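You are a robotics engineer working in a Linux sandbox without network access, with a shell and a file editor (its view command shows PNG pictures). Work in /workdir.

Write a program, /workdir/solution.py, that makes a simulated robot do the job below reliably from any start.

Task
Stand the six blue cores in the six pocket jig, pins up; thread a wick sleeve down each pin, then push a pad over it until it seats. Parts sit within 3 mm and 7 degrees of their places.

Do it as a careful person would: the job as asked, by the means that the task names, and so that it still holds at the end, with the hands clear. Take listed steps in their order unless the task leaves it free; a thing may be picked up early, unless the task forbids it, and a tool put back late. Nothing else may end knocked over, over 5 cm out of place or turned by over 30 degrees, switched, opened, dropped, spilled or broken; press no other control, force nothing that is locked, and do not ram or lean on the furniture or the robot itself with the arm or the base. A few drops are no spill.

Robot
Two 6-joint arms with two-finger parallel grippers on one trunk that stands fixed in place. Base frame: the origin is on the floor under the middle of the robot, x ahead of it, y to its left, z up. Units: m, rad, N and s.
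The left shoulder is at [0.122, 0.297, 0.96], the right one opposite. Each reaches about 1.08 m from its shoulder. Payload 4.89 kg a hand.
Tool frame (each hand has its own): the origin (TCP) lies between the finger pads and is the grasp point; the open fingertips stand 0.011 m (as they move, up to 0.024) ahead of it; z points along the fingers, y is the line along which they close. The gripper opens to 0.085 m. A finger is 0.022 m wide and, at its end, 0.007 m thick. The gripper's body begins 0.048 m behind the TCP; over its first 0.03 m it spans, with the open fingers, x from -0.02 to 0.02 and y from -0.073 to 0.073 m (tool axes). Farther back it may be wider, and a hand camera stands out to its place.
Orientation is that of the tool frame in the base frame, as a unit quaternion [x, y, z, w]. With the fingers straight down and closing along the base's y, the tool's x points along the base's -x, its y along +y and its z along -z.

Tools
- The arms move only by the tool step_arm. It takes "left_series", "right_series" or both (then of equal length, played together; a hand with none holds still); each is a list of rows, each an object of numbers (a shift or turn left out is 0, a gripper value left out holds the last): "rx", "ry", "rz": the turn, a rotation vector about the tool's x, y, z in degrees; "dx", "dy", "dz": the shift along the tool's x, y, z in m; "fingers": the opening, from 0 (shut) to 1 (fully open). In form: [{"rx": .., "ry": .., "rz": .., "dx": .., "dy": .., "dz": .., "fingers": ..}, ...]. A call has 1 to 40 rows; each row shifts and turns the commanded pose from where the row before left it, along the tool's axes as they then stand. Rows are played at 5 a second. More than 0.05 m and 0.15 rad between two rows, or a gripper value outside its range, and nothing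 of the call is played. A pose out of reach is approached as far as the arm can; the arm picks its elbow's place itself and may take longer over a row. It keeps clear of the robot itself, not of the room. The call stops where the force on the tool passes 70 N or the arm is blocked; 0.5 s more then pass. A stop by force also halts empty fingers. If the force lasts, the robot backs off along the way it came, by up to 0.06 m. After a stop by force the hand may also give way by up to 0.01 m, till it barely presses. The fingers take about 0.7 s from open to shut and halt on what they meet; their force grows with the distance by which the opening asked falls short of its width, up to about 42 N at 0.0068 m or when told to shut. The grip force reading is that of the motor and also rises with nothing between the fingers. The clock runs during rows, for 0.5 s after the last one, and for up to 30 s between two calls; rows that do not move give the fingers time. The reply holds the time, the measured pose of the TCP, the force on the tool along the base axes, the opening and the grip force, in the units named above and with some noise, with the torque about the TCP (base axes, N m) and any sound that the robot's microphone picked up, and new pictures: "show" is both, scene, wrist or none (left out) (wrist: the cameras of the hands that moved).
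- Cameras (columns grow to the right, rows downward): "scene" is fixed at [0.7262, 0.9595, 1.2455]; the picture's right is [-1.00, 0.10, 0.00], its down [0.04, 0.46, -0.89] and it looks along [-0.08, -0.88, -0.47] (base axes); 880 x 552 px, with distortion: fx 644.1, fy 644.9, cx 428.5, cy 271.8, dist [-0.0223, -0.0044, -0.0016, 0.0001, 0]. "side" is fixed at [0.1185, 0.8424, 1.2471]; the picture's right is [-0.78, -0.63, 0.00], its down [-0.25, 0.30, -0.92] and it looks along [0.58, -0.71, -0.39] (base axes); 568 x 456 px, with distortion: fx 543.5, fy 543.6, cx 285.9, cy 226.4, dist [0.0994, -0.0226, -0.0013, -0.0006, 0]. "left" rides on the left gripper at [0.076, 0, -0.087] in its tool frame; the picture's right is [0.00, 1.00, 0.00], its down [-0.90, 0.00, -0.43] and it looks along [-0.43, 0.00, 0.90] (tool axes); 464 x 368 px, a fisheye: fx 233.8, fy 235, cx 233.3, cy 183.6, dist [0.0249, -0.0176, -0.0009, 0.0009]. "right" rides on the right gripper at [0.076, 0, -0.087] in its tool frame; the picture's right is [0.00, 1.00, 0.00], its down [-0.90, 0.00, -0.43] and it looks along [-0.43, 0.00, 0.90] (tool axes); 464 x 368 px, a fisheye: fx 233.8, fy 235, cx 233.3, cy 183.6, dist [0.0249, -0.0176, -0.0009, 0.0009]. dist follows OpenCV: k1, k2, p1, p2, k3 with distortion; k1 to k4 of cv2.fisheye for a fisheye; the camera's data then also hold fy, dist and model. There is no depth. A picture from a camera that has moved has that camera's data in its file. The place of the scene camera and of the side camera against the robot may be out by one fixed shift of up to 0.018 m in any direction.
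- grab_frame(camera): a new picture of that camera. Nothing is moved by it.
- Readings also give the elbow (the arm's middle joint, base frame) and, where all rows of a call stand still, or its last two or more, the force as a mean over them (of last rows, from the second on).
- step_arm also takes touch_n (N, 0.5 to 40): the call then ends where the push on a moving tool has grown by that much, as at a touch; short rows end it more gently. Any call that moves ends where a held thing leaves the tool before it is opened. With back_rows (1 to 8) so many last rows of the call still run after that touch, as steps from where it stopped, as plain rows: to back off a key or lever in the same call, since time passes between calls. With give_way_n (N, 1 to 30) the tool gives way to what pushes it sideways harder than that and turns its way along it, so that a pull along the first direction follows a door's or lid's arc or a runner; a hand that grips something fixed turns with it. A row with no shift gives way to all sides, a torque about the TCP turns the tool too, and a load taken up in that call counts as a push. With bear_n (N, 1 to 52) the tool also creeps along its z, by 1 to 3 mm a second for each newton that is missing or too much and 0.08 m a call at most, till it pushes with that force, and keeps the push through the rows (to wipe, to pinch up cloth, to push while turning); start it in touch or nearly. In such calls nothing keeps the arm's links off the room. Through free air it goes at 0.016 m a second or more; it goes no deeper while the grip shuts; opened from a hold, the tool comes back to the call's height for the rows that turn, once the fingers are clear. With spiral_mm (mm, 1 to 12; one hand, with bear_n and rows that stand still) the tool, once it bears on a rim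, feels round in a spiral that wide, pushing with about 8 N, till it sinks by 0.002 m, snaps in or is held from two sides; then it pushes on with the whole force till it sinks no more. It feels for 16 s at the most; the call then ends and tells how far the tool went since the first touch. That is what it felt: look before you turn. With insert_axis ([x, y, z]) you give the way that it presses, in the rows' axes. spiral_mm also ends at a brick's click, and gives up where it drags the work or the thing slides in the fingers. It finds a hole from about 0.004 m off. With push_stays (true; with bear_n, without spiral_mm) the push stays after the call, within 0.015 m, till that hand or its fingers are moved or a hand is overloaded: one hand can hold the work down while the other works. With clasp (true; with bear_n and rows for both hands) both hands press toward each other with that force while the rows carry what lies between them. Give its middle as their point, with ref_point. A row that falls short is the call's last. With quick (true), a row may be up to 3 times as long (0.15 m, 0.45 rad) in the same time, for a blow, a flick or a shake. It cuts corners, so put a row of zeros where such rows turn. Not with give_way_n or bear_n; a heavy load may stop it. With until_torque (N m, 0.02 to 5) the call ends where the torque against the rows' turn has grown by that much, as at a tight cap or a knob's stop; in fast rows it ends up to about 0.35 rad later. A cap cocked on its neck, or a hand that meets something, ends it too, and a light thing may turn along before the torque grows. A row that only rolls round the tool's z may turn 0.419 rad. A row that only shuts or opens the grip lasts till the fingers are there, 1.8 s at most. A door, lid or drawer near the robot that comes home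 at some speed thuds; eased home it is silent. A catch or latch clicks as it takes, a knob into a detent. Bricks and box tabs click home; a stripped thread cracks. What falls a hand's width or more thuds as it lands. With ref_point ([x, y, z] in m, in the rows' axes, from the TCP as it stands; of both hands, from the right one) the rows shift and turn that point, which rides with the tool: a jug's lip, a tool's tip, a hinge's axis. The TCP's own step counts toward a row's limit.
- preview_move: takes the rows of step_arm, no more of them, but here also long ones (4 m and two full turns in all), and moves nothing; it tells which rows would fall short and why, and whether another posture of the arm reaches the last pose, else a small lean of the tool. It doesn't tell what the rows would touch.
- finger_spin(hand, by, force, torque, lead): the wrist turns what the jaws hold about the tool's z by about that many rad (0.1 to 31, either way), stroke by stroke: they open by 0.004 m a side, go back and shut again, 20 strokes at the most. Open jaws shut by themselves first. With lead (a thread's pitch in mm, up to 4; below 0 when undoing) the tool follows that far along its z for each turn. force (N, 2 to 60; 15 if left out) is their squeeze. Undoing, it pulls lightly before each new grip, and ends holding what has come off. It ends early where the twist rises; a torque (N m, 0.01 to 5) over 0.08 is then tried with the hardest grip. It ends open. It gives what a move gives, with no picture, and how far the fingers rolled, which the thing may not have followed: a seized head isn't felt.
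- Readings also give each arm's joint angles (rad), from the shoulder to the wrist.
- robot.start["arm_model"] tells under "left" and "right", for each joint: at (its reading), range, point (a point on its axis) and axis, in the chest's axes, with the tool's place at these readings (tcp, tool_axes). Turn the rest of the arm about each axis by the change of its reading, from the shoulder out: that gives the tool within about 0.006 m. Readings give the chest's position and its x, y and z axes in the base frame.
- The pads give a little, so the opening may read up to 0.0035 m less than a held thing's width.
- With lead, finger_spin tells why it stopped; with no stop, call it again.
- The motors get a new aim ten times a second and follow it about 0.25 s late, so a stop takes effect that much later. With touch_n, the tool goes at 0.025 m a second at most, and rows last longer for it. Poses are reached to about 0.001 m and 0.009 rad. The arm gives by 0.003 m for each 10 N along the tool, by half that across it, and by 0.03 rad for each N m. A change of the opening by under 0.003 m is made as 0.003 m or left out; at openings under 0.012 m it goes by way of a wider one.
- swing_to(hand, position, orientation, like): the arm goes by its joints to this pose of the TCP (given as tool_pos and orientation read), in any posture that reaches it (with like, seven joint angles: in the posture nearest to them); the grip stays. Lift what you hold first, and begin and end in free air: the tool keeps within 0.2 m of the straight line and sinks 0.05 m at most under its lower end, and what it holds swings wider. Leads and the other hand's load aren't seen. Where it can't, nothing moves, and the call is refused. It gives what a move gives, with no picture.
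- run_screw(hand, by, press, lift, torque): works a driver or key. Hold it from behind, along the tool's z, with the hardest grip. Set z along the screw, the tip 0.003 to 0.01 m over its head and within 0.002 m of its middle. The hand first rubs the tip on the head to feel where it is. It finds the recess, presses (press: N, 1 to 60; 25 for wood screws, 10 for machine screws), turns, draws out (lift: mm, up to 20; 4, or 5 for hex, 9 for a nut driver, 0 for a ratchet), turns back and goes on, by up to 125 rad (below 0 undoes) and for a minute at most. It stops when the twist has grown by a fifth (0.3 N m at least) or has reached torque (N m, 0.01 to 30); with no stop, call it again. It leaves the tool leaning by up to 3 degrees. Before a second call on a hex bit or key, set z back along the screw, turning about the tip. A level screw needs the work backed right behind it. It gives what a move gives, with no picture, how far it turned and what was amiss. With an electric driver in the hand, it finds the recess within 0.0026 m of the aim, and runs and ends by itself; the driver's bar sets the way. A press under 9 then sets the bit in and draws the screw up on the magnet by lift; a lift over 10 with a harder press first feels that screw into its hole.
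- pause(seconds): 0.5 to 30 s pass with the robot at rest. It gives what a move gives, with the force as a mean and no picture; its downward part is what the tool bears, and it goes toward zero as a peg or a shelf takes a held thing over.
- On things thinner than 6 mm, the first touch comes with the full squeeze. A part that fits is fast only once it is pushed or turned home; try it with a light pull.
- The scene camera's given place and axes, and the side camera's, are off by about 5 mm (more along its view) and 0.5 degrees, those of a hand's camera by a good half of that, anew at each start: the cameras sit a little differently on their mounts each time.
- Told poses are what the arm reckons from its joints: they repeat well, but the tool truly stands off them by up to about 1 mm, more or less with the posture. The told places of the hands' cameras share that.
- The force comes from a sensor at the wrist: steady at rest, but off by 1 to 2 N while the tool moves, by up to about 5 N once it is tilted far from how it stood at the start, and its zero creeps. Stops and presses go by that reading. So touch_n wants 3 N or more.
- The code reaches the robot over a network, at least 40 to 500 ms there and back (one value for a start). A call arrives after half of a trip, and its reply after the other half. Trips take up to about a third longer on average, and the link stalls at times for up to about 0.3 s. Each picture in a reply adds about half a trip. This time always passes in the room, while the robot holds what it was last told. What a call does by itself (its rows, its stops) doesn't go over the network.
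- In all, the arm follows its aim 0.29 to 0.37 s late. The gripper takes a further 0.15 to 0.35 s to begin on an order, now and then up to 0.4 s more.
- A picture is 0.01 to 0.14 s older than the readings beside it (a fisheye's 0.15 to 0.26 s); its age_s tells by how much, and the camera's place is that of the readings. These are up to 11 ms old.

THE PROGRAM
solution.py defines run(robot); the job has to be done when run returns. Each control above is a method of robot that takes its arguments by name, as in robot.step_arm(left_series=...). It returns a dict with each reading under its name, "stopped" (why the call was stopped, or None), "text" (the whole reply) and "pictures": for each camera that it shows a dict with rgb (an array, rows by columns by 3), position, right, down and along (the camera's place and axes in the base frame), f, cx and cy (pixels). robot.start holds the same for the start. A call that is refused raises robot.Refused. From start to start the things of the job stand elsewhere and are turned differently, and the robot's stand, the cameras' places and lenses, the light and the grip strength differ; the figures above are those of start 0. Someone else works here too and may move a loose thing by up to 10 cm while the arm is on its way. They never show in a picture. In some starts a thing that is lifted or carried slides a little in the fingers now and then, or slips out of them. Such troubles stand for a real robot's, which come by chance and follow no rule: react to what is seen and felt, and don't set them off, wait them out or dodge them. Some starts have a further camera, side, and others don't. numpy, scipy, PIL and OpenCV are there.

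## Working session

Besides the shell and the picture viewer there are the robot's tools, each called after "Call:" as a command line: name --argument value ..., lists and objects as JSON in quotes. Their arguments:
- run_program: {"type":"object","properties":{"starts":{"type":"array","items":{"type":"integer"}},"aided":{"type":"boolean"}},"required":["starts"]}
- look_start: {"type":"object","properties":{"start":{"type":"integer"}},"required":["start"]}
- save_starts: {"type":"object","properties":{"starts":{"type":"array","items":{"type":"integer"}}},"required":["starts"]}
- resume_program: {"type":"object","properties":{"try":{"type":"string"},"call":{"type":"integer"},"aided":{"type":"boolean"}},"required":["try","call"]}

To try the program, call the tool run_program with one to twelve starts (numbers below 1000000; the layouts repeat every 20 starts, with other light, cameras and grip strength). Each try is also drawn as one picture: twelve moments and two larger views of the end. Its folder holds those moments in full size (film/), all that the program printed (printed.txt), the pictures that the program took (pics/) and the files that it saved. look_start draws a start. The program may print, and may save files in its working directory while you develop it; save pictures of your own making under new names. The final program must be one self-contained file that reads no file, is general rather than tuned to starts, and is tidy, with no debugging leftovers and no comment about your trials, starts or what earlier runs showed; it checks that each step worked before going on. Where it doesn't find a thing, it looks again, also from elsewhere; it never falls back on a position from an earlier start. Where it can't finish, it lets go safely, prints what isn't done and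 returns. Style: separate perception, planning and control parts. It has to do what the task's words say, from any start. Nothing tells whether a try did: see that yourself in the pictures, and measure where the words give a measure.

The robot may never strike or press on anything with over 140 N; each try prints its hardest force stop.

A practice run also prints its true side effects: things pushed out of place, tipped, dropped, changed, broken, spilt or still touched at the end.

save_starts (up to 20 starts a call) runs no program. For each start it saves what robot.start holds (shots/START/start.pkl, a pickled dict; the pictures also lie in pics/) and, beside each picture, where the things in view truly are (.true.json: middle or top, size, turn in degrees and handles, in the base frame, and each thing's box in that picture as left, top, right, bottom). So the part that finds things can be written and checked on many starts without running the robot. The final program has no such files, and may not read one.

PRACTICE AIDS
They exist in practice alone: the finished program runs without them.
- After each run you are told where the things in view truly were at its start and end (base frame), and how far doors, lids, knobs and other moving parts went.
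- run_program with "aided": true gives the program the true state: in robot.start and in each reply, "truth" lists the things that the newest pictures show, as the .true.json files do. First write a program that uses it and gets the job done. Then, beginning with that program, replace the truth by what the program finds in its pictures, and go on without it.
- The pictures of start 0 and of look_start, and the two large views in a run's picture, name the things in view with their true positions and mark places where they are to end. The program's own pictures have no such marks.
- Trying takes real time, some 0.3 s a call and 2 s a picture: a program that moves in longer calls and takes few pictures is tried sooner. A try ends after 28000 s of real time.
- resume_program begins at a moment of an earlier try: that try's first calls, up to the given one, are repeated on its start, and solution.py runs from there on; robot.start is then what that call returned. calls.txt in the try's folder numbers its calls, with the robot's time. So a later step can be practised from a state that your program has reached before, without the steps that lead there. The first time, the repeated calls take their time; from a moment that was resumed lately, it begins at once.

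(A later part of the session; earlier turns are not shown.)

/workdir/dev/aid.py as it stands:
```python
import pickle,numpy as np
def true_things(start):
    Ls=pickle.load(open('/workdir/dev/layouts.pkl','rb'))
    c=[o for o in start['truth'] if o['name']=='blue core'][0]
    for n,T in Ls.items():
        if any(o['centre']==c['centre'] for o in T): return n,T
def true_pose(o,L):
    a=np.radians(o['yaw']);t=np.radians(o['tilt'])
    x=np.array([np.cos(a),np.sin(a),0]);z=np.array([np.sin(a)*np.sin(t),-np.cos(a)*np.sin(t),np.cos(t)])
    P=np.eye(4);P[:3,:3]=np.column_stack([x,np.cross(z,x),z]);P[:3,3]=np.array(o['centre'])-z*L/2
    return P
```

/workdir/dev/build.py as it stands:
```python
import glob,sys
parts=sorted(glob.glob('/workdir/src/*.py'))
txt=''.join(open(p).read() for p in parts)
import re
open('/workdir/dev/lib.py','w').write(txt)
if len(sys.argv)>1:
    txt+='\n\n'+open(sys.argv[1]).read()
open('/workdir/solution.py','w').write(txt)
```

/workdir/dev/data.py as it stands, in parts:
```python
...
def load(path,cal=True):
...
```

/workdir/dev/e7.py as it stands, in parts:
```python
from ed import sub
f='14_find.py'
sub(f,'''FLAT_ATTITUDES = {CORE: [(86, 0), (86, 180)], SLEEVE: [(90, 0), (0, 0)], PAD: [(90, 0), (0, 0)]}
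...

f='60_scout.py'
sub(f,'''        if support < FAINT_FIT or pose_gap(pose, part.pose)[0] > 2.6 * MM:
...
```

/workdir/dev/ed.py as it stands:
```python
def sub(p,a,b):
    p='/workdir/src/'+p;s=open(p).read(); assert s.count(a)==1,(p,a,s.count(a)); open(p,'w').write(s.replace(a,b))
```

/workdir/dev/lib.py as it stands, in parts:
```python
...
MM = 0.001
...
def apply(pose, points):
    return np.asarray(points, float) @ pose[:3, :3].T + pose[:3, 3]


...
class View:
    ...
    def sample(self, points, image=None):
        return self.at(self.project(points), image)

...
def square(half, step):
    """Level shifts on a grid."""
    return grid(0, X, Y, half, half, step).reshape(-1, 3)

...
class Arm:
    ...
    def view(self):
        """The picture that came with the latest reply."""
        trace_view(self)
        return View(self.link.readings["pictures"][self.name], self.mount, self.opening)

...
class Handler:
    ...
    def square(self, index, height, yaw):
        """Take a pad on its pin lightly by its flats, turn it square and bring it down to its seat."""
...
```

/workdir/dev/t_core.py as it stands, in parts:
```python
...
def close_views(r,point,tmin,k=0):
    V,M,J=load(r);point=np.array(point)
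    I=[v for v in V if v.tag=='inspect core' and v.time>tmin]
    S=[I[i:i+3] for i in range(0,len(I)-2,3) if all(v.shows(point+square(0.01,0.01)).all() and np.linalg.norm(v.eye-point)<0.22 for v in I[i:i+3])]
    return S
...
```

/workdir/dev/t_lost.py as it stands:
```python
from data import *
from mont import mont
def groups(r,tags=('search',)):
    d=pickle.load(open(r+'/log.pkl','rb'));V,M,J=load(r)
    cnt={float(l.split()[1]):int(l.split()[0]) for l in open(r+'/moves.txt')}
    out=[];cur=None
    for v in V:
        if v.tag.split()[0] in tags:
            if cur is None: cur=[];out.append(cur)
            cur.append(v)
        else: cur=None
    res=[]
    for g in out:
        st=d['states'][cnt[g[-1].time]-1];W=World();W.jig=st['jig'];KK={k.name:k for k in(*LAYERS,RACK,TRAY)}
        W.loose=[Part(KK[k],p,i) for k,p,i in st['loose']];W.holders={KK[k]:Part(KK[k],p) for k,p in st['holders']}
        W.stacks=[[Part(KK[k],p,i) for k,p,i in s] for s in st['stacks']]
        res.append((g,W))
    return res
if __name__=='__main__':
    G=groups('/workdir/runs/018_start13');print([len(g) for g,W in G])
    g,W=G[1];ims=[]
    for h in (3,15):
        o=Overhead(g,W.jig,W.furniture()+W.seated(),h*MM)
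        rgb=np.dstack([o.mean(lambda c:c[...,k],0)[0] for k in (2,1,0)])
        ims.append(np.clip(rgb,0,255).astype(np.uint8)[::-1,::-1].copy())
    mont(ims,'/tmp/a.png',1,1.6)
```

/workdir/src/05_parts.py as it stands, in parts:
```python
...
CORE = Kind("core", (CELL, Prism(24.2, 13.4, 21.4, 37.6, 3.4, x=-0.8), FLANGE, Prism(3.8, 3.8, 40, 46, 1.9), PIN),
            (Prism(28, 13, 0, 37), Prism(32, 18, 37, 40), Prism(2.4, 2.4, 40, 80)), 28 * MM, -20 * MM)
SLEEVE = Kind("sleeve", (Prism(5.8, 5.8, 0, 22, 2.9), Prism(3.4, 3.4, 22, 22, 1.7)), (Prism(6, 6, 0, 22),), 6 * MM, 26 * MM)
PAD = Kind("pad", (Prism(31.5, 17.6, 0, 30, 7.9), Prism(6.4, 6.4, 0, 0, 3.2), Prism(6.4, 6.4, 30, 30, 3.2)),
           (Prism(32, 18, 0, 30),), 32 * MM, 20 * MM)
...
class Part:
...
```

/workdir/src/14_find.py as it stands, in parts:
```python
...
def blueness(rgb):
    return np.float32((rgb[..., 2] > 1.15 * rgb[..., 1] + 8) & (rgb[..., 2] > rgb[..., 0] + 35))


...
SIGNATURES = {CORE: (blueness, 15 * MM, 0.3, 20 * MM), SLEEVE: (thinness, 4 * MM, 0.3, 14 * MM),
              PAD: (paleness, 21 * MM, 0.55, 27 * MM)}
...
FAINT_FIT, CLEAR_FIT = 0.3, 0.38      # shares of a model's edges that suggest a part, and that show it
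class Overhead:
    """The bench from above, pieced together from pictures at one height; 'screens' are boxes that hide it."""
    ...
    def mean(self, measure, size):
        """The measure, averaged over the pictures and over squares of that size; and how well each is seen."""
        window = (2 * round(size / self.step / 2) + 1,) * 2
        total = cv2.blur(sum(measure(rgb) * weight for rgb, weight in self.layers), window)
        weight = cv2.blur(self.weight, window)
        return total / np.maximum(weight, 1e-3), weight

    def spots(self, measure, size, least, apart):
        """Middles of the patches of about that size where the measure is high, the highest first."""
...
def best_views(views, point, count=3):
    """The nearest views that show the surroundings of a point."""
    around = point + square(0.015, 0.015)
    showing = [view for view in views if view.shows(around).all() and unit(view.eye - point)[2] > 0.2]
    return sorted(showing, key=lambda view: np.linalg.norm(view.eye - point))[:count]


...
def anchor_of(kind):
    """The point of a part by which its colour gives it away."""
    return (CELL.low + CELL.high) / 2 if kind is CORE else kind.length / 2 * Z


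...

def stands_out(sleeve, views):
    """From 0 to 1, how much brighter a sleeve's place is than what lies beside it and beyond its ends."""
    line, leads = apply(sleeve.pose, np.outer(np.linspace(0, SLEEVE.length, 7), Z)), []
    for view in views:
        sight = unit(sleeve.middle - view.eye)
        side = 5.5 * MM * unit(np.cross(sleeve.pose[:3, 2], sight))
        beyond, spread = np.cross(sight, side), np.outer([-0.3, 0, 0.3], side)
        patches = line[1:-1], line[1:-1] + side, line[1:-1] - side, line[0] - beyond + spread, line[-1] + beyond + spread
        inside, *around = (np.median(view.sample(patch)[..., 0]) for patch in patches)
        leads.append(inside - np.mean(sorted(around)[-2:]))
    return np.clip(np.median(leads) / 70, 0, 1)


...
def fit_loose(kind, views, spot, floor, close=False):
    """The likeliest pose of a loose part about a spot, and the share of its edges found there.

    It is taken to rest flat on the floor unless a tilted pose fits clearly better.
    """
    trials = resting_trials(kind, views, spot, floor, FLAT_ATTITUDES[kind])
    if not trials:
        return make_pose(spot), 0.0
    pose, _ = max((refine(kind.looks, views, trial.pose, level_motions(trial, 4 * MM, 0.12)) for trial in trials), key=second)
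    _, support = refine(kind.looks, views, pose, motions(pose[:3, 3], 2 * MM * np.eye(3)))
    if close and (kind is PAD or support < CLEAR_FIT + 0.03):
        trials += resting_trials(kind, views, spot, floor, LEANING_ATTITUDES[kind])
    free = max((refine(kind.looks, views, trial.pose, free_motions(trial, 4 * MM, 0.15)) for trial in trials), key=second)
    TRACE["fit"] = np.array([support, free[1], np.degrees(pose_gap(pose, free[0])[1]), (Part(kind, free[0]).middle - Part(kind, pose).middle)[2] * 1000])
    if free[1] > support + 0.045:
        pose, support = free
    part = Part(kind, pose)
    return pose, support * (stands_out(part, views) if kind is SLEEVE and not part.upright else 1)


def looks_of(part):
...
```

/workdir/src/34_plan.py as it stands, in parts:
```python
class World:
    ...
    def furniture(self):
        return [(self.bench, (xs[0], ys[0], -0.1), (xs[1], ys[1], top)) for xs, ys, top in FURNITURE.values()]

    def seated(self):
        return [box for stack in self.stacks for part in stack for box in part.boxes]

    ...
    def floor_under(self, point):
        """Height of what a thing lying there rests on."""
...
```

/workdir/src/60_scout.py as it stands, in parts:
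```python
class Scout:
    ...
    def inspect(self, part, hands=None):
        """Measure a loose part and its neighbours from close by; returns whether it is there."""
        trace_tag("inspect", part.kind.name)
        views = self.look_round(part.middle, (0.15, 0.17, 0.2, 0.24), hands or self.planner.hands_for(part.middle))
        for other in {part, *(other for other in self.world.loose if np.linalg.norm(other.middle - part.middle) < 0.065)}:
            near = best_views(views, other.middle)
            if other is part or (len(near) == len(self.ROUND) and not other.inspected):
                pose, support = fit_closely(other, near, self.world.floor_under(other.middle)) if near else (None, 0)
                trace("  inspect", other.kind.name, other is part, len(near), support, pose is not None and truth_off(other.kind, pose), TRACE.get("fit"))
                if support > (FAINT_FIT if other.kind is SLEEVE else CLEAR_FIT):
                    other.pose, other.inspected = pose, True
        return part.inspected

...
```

```bash
cd /workdir; cat dev/t_plan.py; (python3 dev/t_plan.py 0 1 2 3 4 5 6 7 8 9 > /tmp/p0.txt 2>&1 & python3 dev/t_plan.py 10 11 12 13 14 15 16 17 18 19 > /tmp/p1.txt 2>&1; wait); cat /tmp/p0.txt /tmp/p1.txt | cut -c1-260
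```

```text
import sys,time;sys.path.insert(0,'/workdir/dev')
from data import *
from aid import *
Ls=pickle.load(open('/workdir/dev/layouts.pkl','rb'))
K={'blue core':CORE,'long wick sleeve':SLEEVE,'bored pad':PAD}
def world_of(n):
    J={h:c[2] for h,c in pickle.load(open(survey_dir(n)+'/log.pkl','rb'))['cal'].items()};j=np.round(J['left'][:3,3]/0.01)*0.01;j[2]=0.786
    W=World();W.jig=jig_pose(j,np.pi/2)
    W.loose=[Part(K[o['name']],true_pose(o,K[o['name']].length)) for o in Ls[n] if o['name'] in K]
    C=sorted([p for p in W.loose if p.kind is CORE],key=lambda p:p.pose[0,2])
    mid=np.mean([p.middle for p in C],0);a=np.arctan2(*(np.mean([p.middle for p in C[:3]],0)-mid)[1::-1])
    W.holders['tray']=Part(TRAY,make_pose([*mid[:2],0.76],turn(Z*a)))
    S=[p for p in W.loose if p.kind is SLEEVE];mid=np.mean([p.middle for p in S],0)
    W.holders['rack']=Part(RACK,make_pose([*mid[:2],0.76],S[0].pose[:3,:3]))
    return W
def seen_world(n):
    J,L=pickle.load(open('/workdir/dev/cal_cache/world%d.pkl'%n,'rb'));W=World();W.jig=J;KK={k.name:k for k in(*LAYERS,RACK,TRAY)}
    for k,p in L:
        if KK[k] in LAYERS: W.loose.append(Part(KK[k],p))
        else: W.holders[KK[k]]=Part(KK[k],p)
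    return W
if __name__=='__main__':
  for n in map(int,sys.argv[1:]) if len(sys.argv)>1 else range(20):
    W=seen_world(n);st=pickle.load(open('shots/%d/start.pkl'%n,'rb'));kin={h:Kinematics(st,h) for h in HANDS}
    P=Planner(W,kin);line=[];t0=time.time()
    pads=[p for p in W.loose if p.kind is PAD]
    for p in pads:
        if not P.seating(p,range(6),W.obstacles(pads,True)):
            T=P.shifting(p,range(6));line.append('early%s:%s'%((apply(inverse(W.bench),p.middle)*1000).round()[:2],T and (T.grasp.hand[0],round(T.grasp.width*1000),np.degrees(T.grasp.skew),(T.grasp.pose[:3,2]).round(2),round((T.grasp.opening-T.grasp.width)*500,1),(apply(inverse(W.bench),Part(PAD,T.goal).middle)*1000).round()[:2])))
            if T: p.pose=T.goal
    for kind in LAYERS:
      line.append('|')
      while W.waiting(kind):
        C=sorted([p for p in W.loose if p.kind is kind],key=lambda p:-p.middle[1])
        T=P.next_transfer(kind)
        if T is None: line.append('STUCK%s'%[(apply(inverse(W.bench),p.middle)*1000).round() for p in C]);break
        g=T.grasp;p=g.part;lean=np.degrees(np.arccos(abs(g.tool[2,2])))
        tool=T.goal@inverse(T.held);above=shifted(tool,Z*(0.04 if T.pocket is None else ENTRY_HEIGHT[kind]-(T.goal[2,3]-W.jig[2,3])))
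        W.loose.remove(p);path=plan_path(Body(kin[g.hand],g.width,Part(kind,T.held),0.3),shifted(g.pose,Z*HOVER),above,W.transit_obstacles());W.loose.append(p)
        line.append('%s%s:%d%s%s%s'%(g.hand[0],'S' if T.pocket is None else T.pocket,round(lean),'h' if tool[2,0]>0.05 else '','!'*(int(g.opening-g.width<0.008)+int(g.opening-g.width<0.006)),'' if path else 'NOPATH'))
        if T.pocket is None: p.pose=T.goal
        else: W.loose.remove(p);W.stacks[T.pocket].append(Part(kind,W.pocket(T.pocket)@make_pose(Z*kind.seat)))
    pr=[P.over_pocket(i,0.05,0.008,[(0,),(180,)],HANDS) for i in range(6)]
    sq=[P.over_pocket(i,0.038,0.034,[(y+60,y) for y in(90,-90)],HANDS) for i in range(6)]
    f=lambda o:'-' if o is None else o[0][0]+'%d'%round(np.degrees(np.arccos(-o[1][0][2,2])))
    print(n,W.jig[0,3].round(2),' '.join(line),'NOPRESS'*(None in pr+sq),'%.0fs'%(time.time()-t0),flush=True)
0 0.84 early[-196.   13.]:('r', 32, array([0., 0., 0.]), array([ 0., -0., -1.]), np.float64(5.0), array([-290.,   70.])) | l0:45 l1:50! l2:45 l3:45! lS:90h r4:45 lS:80 l5:45 | l5:0 l4:0 l0:0 l3:0 l1:0 l2:0 | r4:45h r3:45h r2:45h r1:45h r0:45h rS:90 l5:45  8s
1 0.79 early[-352.   11.]:('r', 32, array([0., 0., 0.]), array([ 0.11, -0.14, -0.98]), np.float64(5.0), array([-370.,   50.])) early[-194.  -18.]:('r', 32, array([0., 0., 0.]), array([ 0.39, -0.63, -0.67]), np.float64(5.0), array([-190.,  170.])) | l0:55 l1:45
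2 0.74 early[  12. -125.]:('l', 32, array([0., 0., 0.]), array([-0., -0., -1.]), np.float64(5.0), array([-30., 170.])) | r0:45! l1:45! l2:55 l3:45 l4:45h! l5:45! | l5:0 r4:0 r3:0 r2:0 r1:0 r0:0 | l0:45h l1:45h l2:45h l4:45h r5:45h r3:45h  7s
3 0.79 early[ 26. -91.]:('l', 30, array([0., 0., 0.]), array([-0.04, -0.  , -1.  ]), np.float64(5.0), array([-110.,   90.])) early[-400.  -24.]:('r', 30, array([0., 0., 0.]), array([ 0.44,  0.25, -0.87]), np.float64(5.0), array([-390.,   50.])) early[-469.   -
4 0.79 | l0:45h! l1:45! l2:45 l3:45 l4:45! l5:45! | l0:0 l5:0 l1:0 r3:0 l2:0 r4:10 | l0:45h r5:45h r4:45h r3:45h r2:45h r1:45h  6s
5 0.79 | l0:45! l1:45h! l2:45 l3:45h l4:45! lS:80 l5:45 | l0:0 l5:0 l1:0 l4:0 r3:0 r2:0 | l0:45h r5:45h r4:45h r3:50h r2:45h r1:45h!  7s
6 0.89 | l0:45h! l1:45 l2:45!! lS:90h l3:45h lS:90h l4:40h lS:90 l5:45 | l5:0 l4:0 r0:10 l3:0 r1:10 l2:10 | l0:45h l1:45h r5:45h r4:45h r3:45h r2:45h  7s
7 0.84 | l0:45 l1:45! l2:45 l3:45h l4:45! lS:80 r5:45 | l5:0 l4:0 r0:0 l1:0 l2:0 r3:10 | r5:45 r4:50h l0:45h r3:45h r2:45h r1:40!!  7s
8 0.69 early[-179.  -35.]:('r', 30, array([0., 0., 0.]), array([ 0.2 ,  0.01, -0.98]), np.float64(3.5), array([-190.,  150.])) | l0:45! l1:45h! l2:45 l3:45 l4:45! l5:45!! | l0:0 l5:0 l1:0 r4:0 r3:0 r2:0 | l4:45h l0:45h r5:50h r3:45h r2:45h r1:45h  7s
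9 0.89 early[-190.  -15.]:('r', 30, array([0., 0., 0.]), array([ 0.4 , -0.3 , -0.87]), np.float64(5.0), array([-350.,   70.])) early[ 35. -95.]:('l', 30, array([0., 0., 0.]), array([ 0.16, -0.3 , -0.94]), np.float64(5.0), array([-30.,  90.])) | l0:55! l1:45h l
10 0.79 early[ 64. -74.]:('l', 32, array([0., 0., 0.]), array([ 0., -0., -1.]), np.float64(5.0), array([170., 110.])) | l1:55 l0:45h! l2:50 l3:45h l4:45! lS:70 r5:45 | l5:0 l0:0 r3:0 l1:0 r2:0 l4:0 | l0:50h! r5:45h l1:45h r4:45h r3:45h r2:45h  7s
11 0.69 | l0:45! l1:45 l2:45 l3:50 l4:45!! lS:90 l5:45 | l0:0 l5:0 l1:0 r4:0 r3:0 r2:0 | l0:55h r5:45h l1:45h r4:45h r3:45h r2:45h  6s
12 0.74 early[  9. -73.]:('l', 32, array([0., 0., 0.]), array([ 0., -0., -1.]), np.float64(5.0), array([-110.,   90.])) | r0:40! l1:35 l2:45h l3:45 l4:55!! l5:45! | l5:0 l4:0 l0:0 l1:0 l2:0 l3:0 | r5:45h r4:45h r3:45h r2:45h r1:50h r0:45h  7s
13 0.84 early[-179.   18.]:('r', 30, array([0., 0., 0.]), array([ 0.  , -0.17, -0.98]), np.float64(5.0), array([-270.,  170.])) | l0:55! l1:45! l2:45 l3:45 l4:45! l5:45! | l5:0 l1:0 l4:0 l2:0 r0:0 l3:0 | l0:45h r5:45h r4:45h r3:45h r2:45h r1:45h  7s
14 0.74 early[-64.  43.]:('l', 30, array([0., 0., 0.]), array([ 0.18, -0.02, -0.98]), np.float64(5.0), array([-110.,  170.])) early[-430.  -20.]:('r', 30, array([0., 0., 0.]), array([ 0.17, -0.03, -0.98]), np.float64(5.0), array([-430.,   50.])) | l0:45h! l1:4
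15 0.79 | l0:45h l1:45 l2:45 l3:45 l4:45! l5:45! | l5:0 l4:0 l0:0 l3:0 l1:0 l2:0 | l2:45h l0:45h r5:45h r4:45h r3:45h r1:45h  6s
16 0.84 early[-178.  -32.]:('r', 30, array([10.,  0.,  0.]), array([ 0.17,  0.1 , -0.98]), np.float64(3.5), array([-370.,   90.])) early[-354.  -14.]:('r', 30, array([0., 0., 0.]), array([ 0.47,  0.43, -0.77]), np.float64(5.0), array([-450.,   50.])) | l0:55 l
17 0.69 early[-43. -65.]:('r', 30, array([0., 0., 0.]), array([ 0., -0., -1.]), np.float64(5.0), array([-210.,   90.])) | l0:45h! l1:45! l2:45 l3:50 l4:45!! l5:50! | l0:0 l5:0 l1:0 r4:0 l2:0 l3:0 | r5:45h r4:45h r3:45h r2:45h r1:45h r0:45h  6s
18 0.84 early[-118.   41.]:('r', 30, array([0., 0., 0.]), array([ 0.14,  0.09, -0.99]), np.float64(5.0), array([-230.,  170.])) | l0:45 l1:45 l2:45 l3:45h l4:45! lS:80 r5:45 | l5:0 l0:0 l4:0 l3:0 r2:10 r1:10 | l0:45h r5:45h r4:45h r3:45h r2:45h r1:45h  7s
19 0.79 early[  46. -102.]:('l', 32, array([0., 0., 0.]), array([ 0., -0., -1.]), np.float64(5.0), array([130., 170.])) early[-203.   67.]:('r', 32, array([0., 0., 0.]), array([-0., -0., -1.]), np.float64(5.0), array([-210.,   90.])) | l0:45h l1:45 l2:45 l3:45
```

```bash
cd /workdir; grep -c -E "STUCK|NOPATH|NOPRESS" /tmp/p0.txt /tmp/p1.txt; cat /tmp/p0.txt /tmp/p1.txt | sed -E 's/early[^|]*//' | cut -c1-200 | grep -E "^(1|3|9|14|16|19) "; cat dev/exp_dropjob.py | head -40
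```

```text
/tmp/p0.txt:0
/tmp/p1.txt:0
1 0.79 | l0:55 l1:45! l2:50 l3:45h l4:45! lS:90h r5:45 | l0:0 l5:0 l1:0 r3:0 l2:0 r4:10 | r5:45h r4:50h r3:45h r2:45h r1:45h r0:45h  8s
3 0.79 | l0:45! l1:45h! l2:45 l3:45 l4:45! lS:80 r5:45 | l0:0 l1:0 l5:0 l2:0 l4:0 l3:0 | l2:45h r5:45h r4:50h r3:45h r1:45h r0:45h  8s
9 0.89 | l0:55! l1:45h l2:55 l3:40h l5:55! lS:80 l4:45 | l5:0 l2:0 l4:0 l3:0 l0:10 l1:10 | l0:45h r4:45h r3:45h r2:45h r1:45h rS:80h l5:45  8s
14 0.74 | l0:45h! l1:45 l2:45 l3:45 l4:45! l5:45! | l0:0 l1:0 l2:0 l5:0 l3:0 l4:0 | l0:45h r5:45h l2:45h r4:50h r3:45h r1:45h  8s
16 0.84 | l0:55 l1:45h! l2:50 l3:50! lS:90h l4:50 lS:80 l5:45 | l0:0 l5:0 l4:0 l3:0 l2:0 r1:10 | l2:45h r4:45h r3:45h r1:45h r0:45h rS:90 l5:45  12s
19 0.79 | l0:45h l1:45 l2:45 l3:45 l4:50!! l5:45! | l0:0 l5:0 l1:0 r3:0 l2:0 r4:10 | l0:45h r5:45h r4:45h r3:45h r2:45h r1:45h  8s
_run_job = None
def inject(job, robot):
    """Practice only: open the fingers on some carries, to try the recovery."""
    seed = int(abs(robot.start['left_tool_pos'][0] * 1e4) + robot.start['pictures']['left']['f'] * 1000)
    rng = np.random.default_rng(seed)
    plan = {k: set(rng.choice(6, n, replace=False).tolist()) for k, n in ((CORE, 1), (SLEEVE, 2), (PAD, 1))}
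    count = {k: 0 for k in LAYERS}
    carry = job.handler.carry
    seat = job.handler.seat
    def seat2(arm, transfer):
        kind = arm.load.kind
        n = count[kind]; count[kind] += 1
        if n in plan[kind]:
            pocket = job.world.pocket(transfer.pocket)
            entry = shifted(transfer.goal, (ENTRY_HEIGHT[kind] - (transfer.goal - pocket)[2, 3]) * Z)
            path = job.mover.path(arm.name, entry @ inverse(arm.load.pose))
            share = rng.choice([0.0, 0.1, 0.2, 0.3, 0.45])
            part = path[:int(share * len(path))]
            if part:
                job.mover.park(next(o for o in HANDS if o != arm.name))
                arm.play(part, still=1)
            was = 0.0 if kind is not PAD else 0.030
            trace('INJECT', kind.name, share, apply(inverse(job.world.bench), apply(arm.pose @ arm.load.pose, kind.length / 2 * Z)) * 1000)
            arm.grip(kind.width + 0.008)
            arm.grip(was)
        return seat(arm, transfer)
    job.handler.seat = seat2
def run(robot):
    import pickle, traceback, time
    TRACE['file'] = open('trace.txt', 'w')
    job = Job(robot)
    inject(job, robot)
    step = job.mover.arms['left'].link.step
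    def snap():
        W = job.world
        return dict(jig=W.jig, loose=[(p.kind.name, p.pose, p.inspected) for p in W.loose], holders=[(p.kind.name, p.pose) for p in W.holders.values()],
                    stacks=[[(p.kind.name, p.pose, p.inspected) for p in s] for s in W.stacks], load={h: a.load and (a.load.kind.name, a.load.pose.copy()) for h, a in job.mover.arms.items()}, active=job.mover.active)
    states = {}
    def logged(**k):
        states[TRACE['count']] = snap()
```

```bash
cd /workdir; cat dev/t_core.py | head -50; cat dev/ed.py; grep -h "inspect core" runs/018_*/trace.txt | awk '{print $7}' | sort -n | awk '{a[NR]=$1} END {print NR, a[1], a[2], a[3], a[4], a[5], a[int(NR/10)], a[int(NR/2)], a[NR]}'; grep -h "inspect core" runs/018_*/trace.txt | head -3
```

```text
from t_lost import *
import time
def close_views(r,point,tmin,k=0):
    V,M,J=load(r);point=np.array(point)
    I=[v for v in V if v.tag=='inspect core' and v.time>tmin]
    S=[I[i:i+3] for i in range(0,len(I)-2,3) if all(v.shows(point+square(0.01,0.01)).all() and np.linalg.norm(v.eye-point)<0.22 for v in I[i:i+3])]
    return S
R='/workdir/runs/019_start'
if __name__=='__main__':
  ims=[]
  for s,pt,t,floor in(('2',[0.656,0.325,0.78],450,0.764),('12',[0.761,0.289,0.775],900,0.76)):
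    S=close_views(R+s,pt,t);print(len(S))
    v=S[0]
    G=[(g,W) for g,W in groups(R+s) if g[0].time>t];g,W=G[0]
    o=Overhead(g,W.jig,W.furniture()+W.seated(),14*MM);spots=list(o.spots(*SIGNATURES[CORE]));print([(x*1000).round() for x in spots])
    spot=min(spots,key=lambda x:np.linalg.norm(x-pt));floor=W.floor_under(spot);print(floor)
    for views in (best_views(g,spot),v):
      for att in ([(86,0),(86,180)],[(87,90),(87,-90)],[(p,r) for p in (75,88,100) for r in range(0,360,30)]):
        t0=time.time();tr=resting_trials(CORE,views,spot,floor,att)
        P,sup=max((refine(CORE.looks,views,t.pose,free_motions(t,4*MM,0.15)) for t in tr),key=second)
        print(len(att),'%.2f'%sup,(Part(CORE,P).middle-pt)*1000,'pitch %.0f roll %.0f'%(np.degrees(np.arccos(P[2,2])),np.degrees(np.arctan2(P[2,0],P[2,1]))),'%.1fs'%(time.time()-t0))
    ims+=[overlay(w,[(CORE.looks,P)],Part(CORE,P).middle,70,3) for w in v]
  mont(ims,'/tmp/a.png',3,1)
def sub(p,a,b):
    p='/workdir/src/'+p;s=open(p).read(); assert s.count(a)==1,(p,a,s.count(a)); open(p,'w').write(s.replace(a,b))
73 0.14 0.42 0.42 0.43 0.44 0.44 0.51 0.57
196.6 #50   inspect core True 3 0.51 T:[-0.5  0.9 -0.3] yaw -75/-76 tilt 86/86 [ 0.51  0.51  0.85 -0.22]
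196.6 #50   inspect core False 3 0.54 T:[ 0.3  0.8 -0.3] yaw -80/-81 tilt 86/86 [0.54 0.55 0.74 0.08]
241.7 #62   inspect core True 3 0.49 T:[-0.8  0.3 -0.3] yaw 110/109 tilt 86/86 [ 0.49  0.53  2.13 -0.34]
```

```bash
cd /workdir/dev; cat > e8.py <<'EOF'
from ed import sub
sub('14_find.py','''def stands_out(sleeve, views):''','''def looks_blue(core, views):
    """Whether a core's cell shows blue where it would be."""
    patch = apply(core.pose, anchor_of(CORE) + square(3 * MM, 3 * MM))
    return np.mean([blueness(view.sample(patch)) for view in views]) > 0.25


def stands_out(sleeve, views):''')
sub('14_find.py','''    part = Part(kind, pose)
    return pose, support * (stands_out(part, views) if kind is SLEEVE and not part.upright else 1)''','''    part = Part(kind, pose)
    if kind is CORE:
        return pose, support * looks_blue(part, views)
    return pose, support * (stands_out(part, views) if kind is SLEEVE and not part.upright else 1)''')
sub('60_scout.py','''support > (FAINT_FIT if other.kind is SLEEVE else CLEAR_FIT)''','''support > (CLEAR_FIT if other.kind is PAD else FAINT_FIT)''')
EOF
python3 e8.py; python3 build.py exp_job.py; cat t_lost.py | head -30; cat > t_blue.py <<'EOF'
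from t_lost import *
import glob
for r in sorted(glob.glob('/workdir/runs/018_*'))+sorted(glob.glob('/workdir/runs/019_*')):
    V,M,J=load(r)
    I=[v for v in V if v.tag=='inspect core' and v.truth]
    out=[]
    for i in range(0,len(I)-2,3):
        vs=I[i:i+3]
        for o in vs[0].truth:
            if o['name']=='blue core':
                P=true_pose(o,CORE.length);p=Part(CORE,P)
                near=best_views(vs,p.middle)
                if len(near)==3 and np.linalg.norm(near[2].eye-p.middle)<0.2 and o['tilt']>30:
                    patch = apply(P, anchor_of(CORE) + square(3 * MM, 3 * MM))
                    out.append(np.mean([blueness(view.sample(patch)) for view in near]))
    print(r[-12:],len(out),np.sort(out)[:6])
EOF
cd /workdir; python3 dev/t_blue.py 2>&1 | tail -30
```

```text
from data import *
from mont import mont
def groups(r,tags=('search',)):
    d=pickle.load(open(r+'/log.pkl','rb'));V,M,J=load(r)
    cnt={float(l.split()[1]):int(l.split()[0]) for l in open(r+'/moves.txt')}
    out=[];cur=None
    for v in V:
        if v.tag.split()[0] in tags:
            if cur is None: cur=[];out.append(cur)
            cur.append(v)
        else: cur=None
    res=[]
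    for g in out:
        st=d['states'][cnt[g[-1].time]-1];W=World();W.jig=st['jig'];KK={k.name:k for k in(*LAYERS,RACK,TRAY)}
        W.loose=[Part(KK[k],p,i) for k,p,i in st['loose']];W.holders={KK[k]:Part(KK[k],p) for k,p in st['holders']}
        W.stacks=[[Part(KK[k],p,i) for k,p,i in s] for s in st['stacks']]
        res.append((g,W))
    return res
if __name__=='__main__':
    G=groups('/workdir/runs/018_start13');print([len(g) for g,W in G])
    g,W=G[1];ims=[]
    for h in (3,15):
        o=Overhead(g,W.jig,W.furniture()+W.seated(),h*MM)
        rgb=np.dstack([o.mean(lambda c:c[...,k],0)[0] for k in (2,1,0)])
        ims.append(np.clip(rgb,0,255).astype(np.uint8)[::-1,::-1].copy())
    mont(ims,'/tmp/a.png',1,1.6)
s/018_start0 6 [0.7  0.89 1.   1.   1.   1.  ]
/018_start11 6 [0.67 0.96 0.96 1.   1.   1.  ]
/018_start13 6 [0.67 0.67 0.67 0.96 1.   1.  ]
/018_start14 7 [0.67 0.7  1.   1.   1.   1.  ]
/018_start22 6 [0.7  0.7  0.74 1.   1.   1.  ]
/018_start25 7 [0.67 0.85 0.89 0.96 0.96 1.  ]
s/018_start3 8 [0.89 0.89 0.96 1.   1.   1.  ]
s/018_start6 8 [0.67 0.67 0.67 0.67 0.7  1.  ]
s/018_start8 8 [0.96 0.96 0.96 0.96 1.   1.  ]
s/018_start9 8 [0.56 0.63 0.63 0.63 0.93 1.  ]
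/019_start10 31 [0.96 0.96 0.96 0.96 0.96 0.96]
/019_start12 40 [0. 0. 0. 0. 0. 0.]
/019_start15 9 [0.89 0.89 0.96 1.   1.   1.  ]
s/019_start2 19 [0. 0. 0. 0. 0. 0.]
s/019_start5 11 [0.59 0.89 0.93 0.96 0.96 0.96]
s/019_start7 35 [0.78 0.89 0.96 0.96 0.96 0.96]
```

```bash
cd /workdir; cat > dev/t_blue2.py <<'EOF'
from t_core import *
for s,pt,t in(('2',[0.656,0.325,0.78],450),('12',[0.761,0.289,0.775],900)):
    S=close_views(R+s,pt,t)
    G=[(g,W) for g,W in groups(R+s) if g[0].time>t];g,W=G[0]
    o=Overhead(g,W.jig,W.furniture()+W.seated(),14*MM);spots=list(o.spots(*SIGNATURES[CORE]))
    spot=min(spots,key=lambda x:np.linalg.norm(x-pt));floor=W.floor_under(spot)
    for v in S[:3]:
        P,sup=fit_loose(CORE,v,spot,floor,True)
        patch = apply(P, anchor_of(CORE) + square(3 * MM, 3 * MM))
        print(s,sup,[blueness(view.sample(patch)).mean() for view in v],(Part(CORE,P).middle-pt)*1000)
EOF
python3 dev/t_blue2.py
```

```text
2 0.43043868053122597 [np.float32(1.0), np.float32(1.0), np.float32(0.7777778)] [-0.07 -0.64  0.26]
2 0.40959305639118876 [np.float32(1.0), np.float32(1.0), np.float32(0.8888889)] [ 0.14 -0.76  0.26]
2 0.3974607449092137 [np.float32(1.0), np.float32(0.8888889), np.float32(0.7777778)] [-0.14 -0.48  0.26]
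12 0.38565525773742043 [np.float32(1.0), np.float32(1.0), np.float32(1.0)] [ 0.74 -0.14 -1.41]
12 0.40145271928753135 [np.float32(0.8888889), np.float32(1.0), np.float32(1.0)] [ 1.81  0.9  -1.3 ]
12 0.37969964948546764 [np.float32(1.0), np.float32(1.0), np.float32(1.0)] [ 1.61  0.99 -0.79]
```

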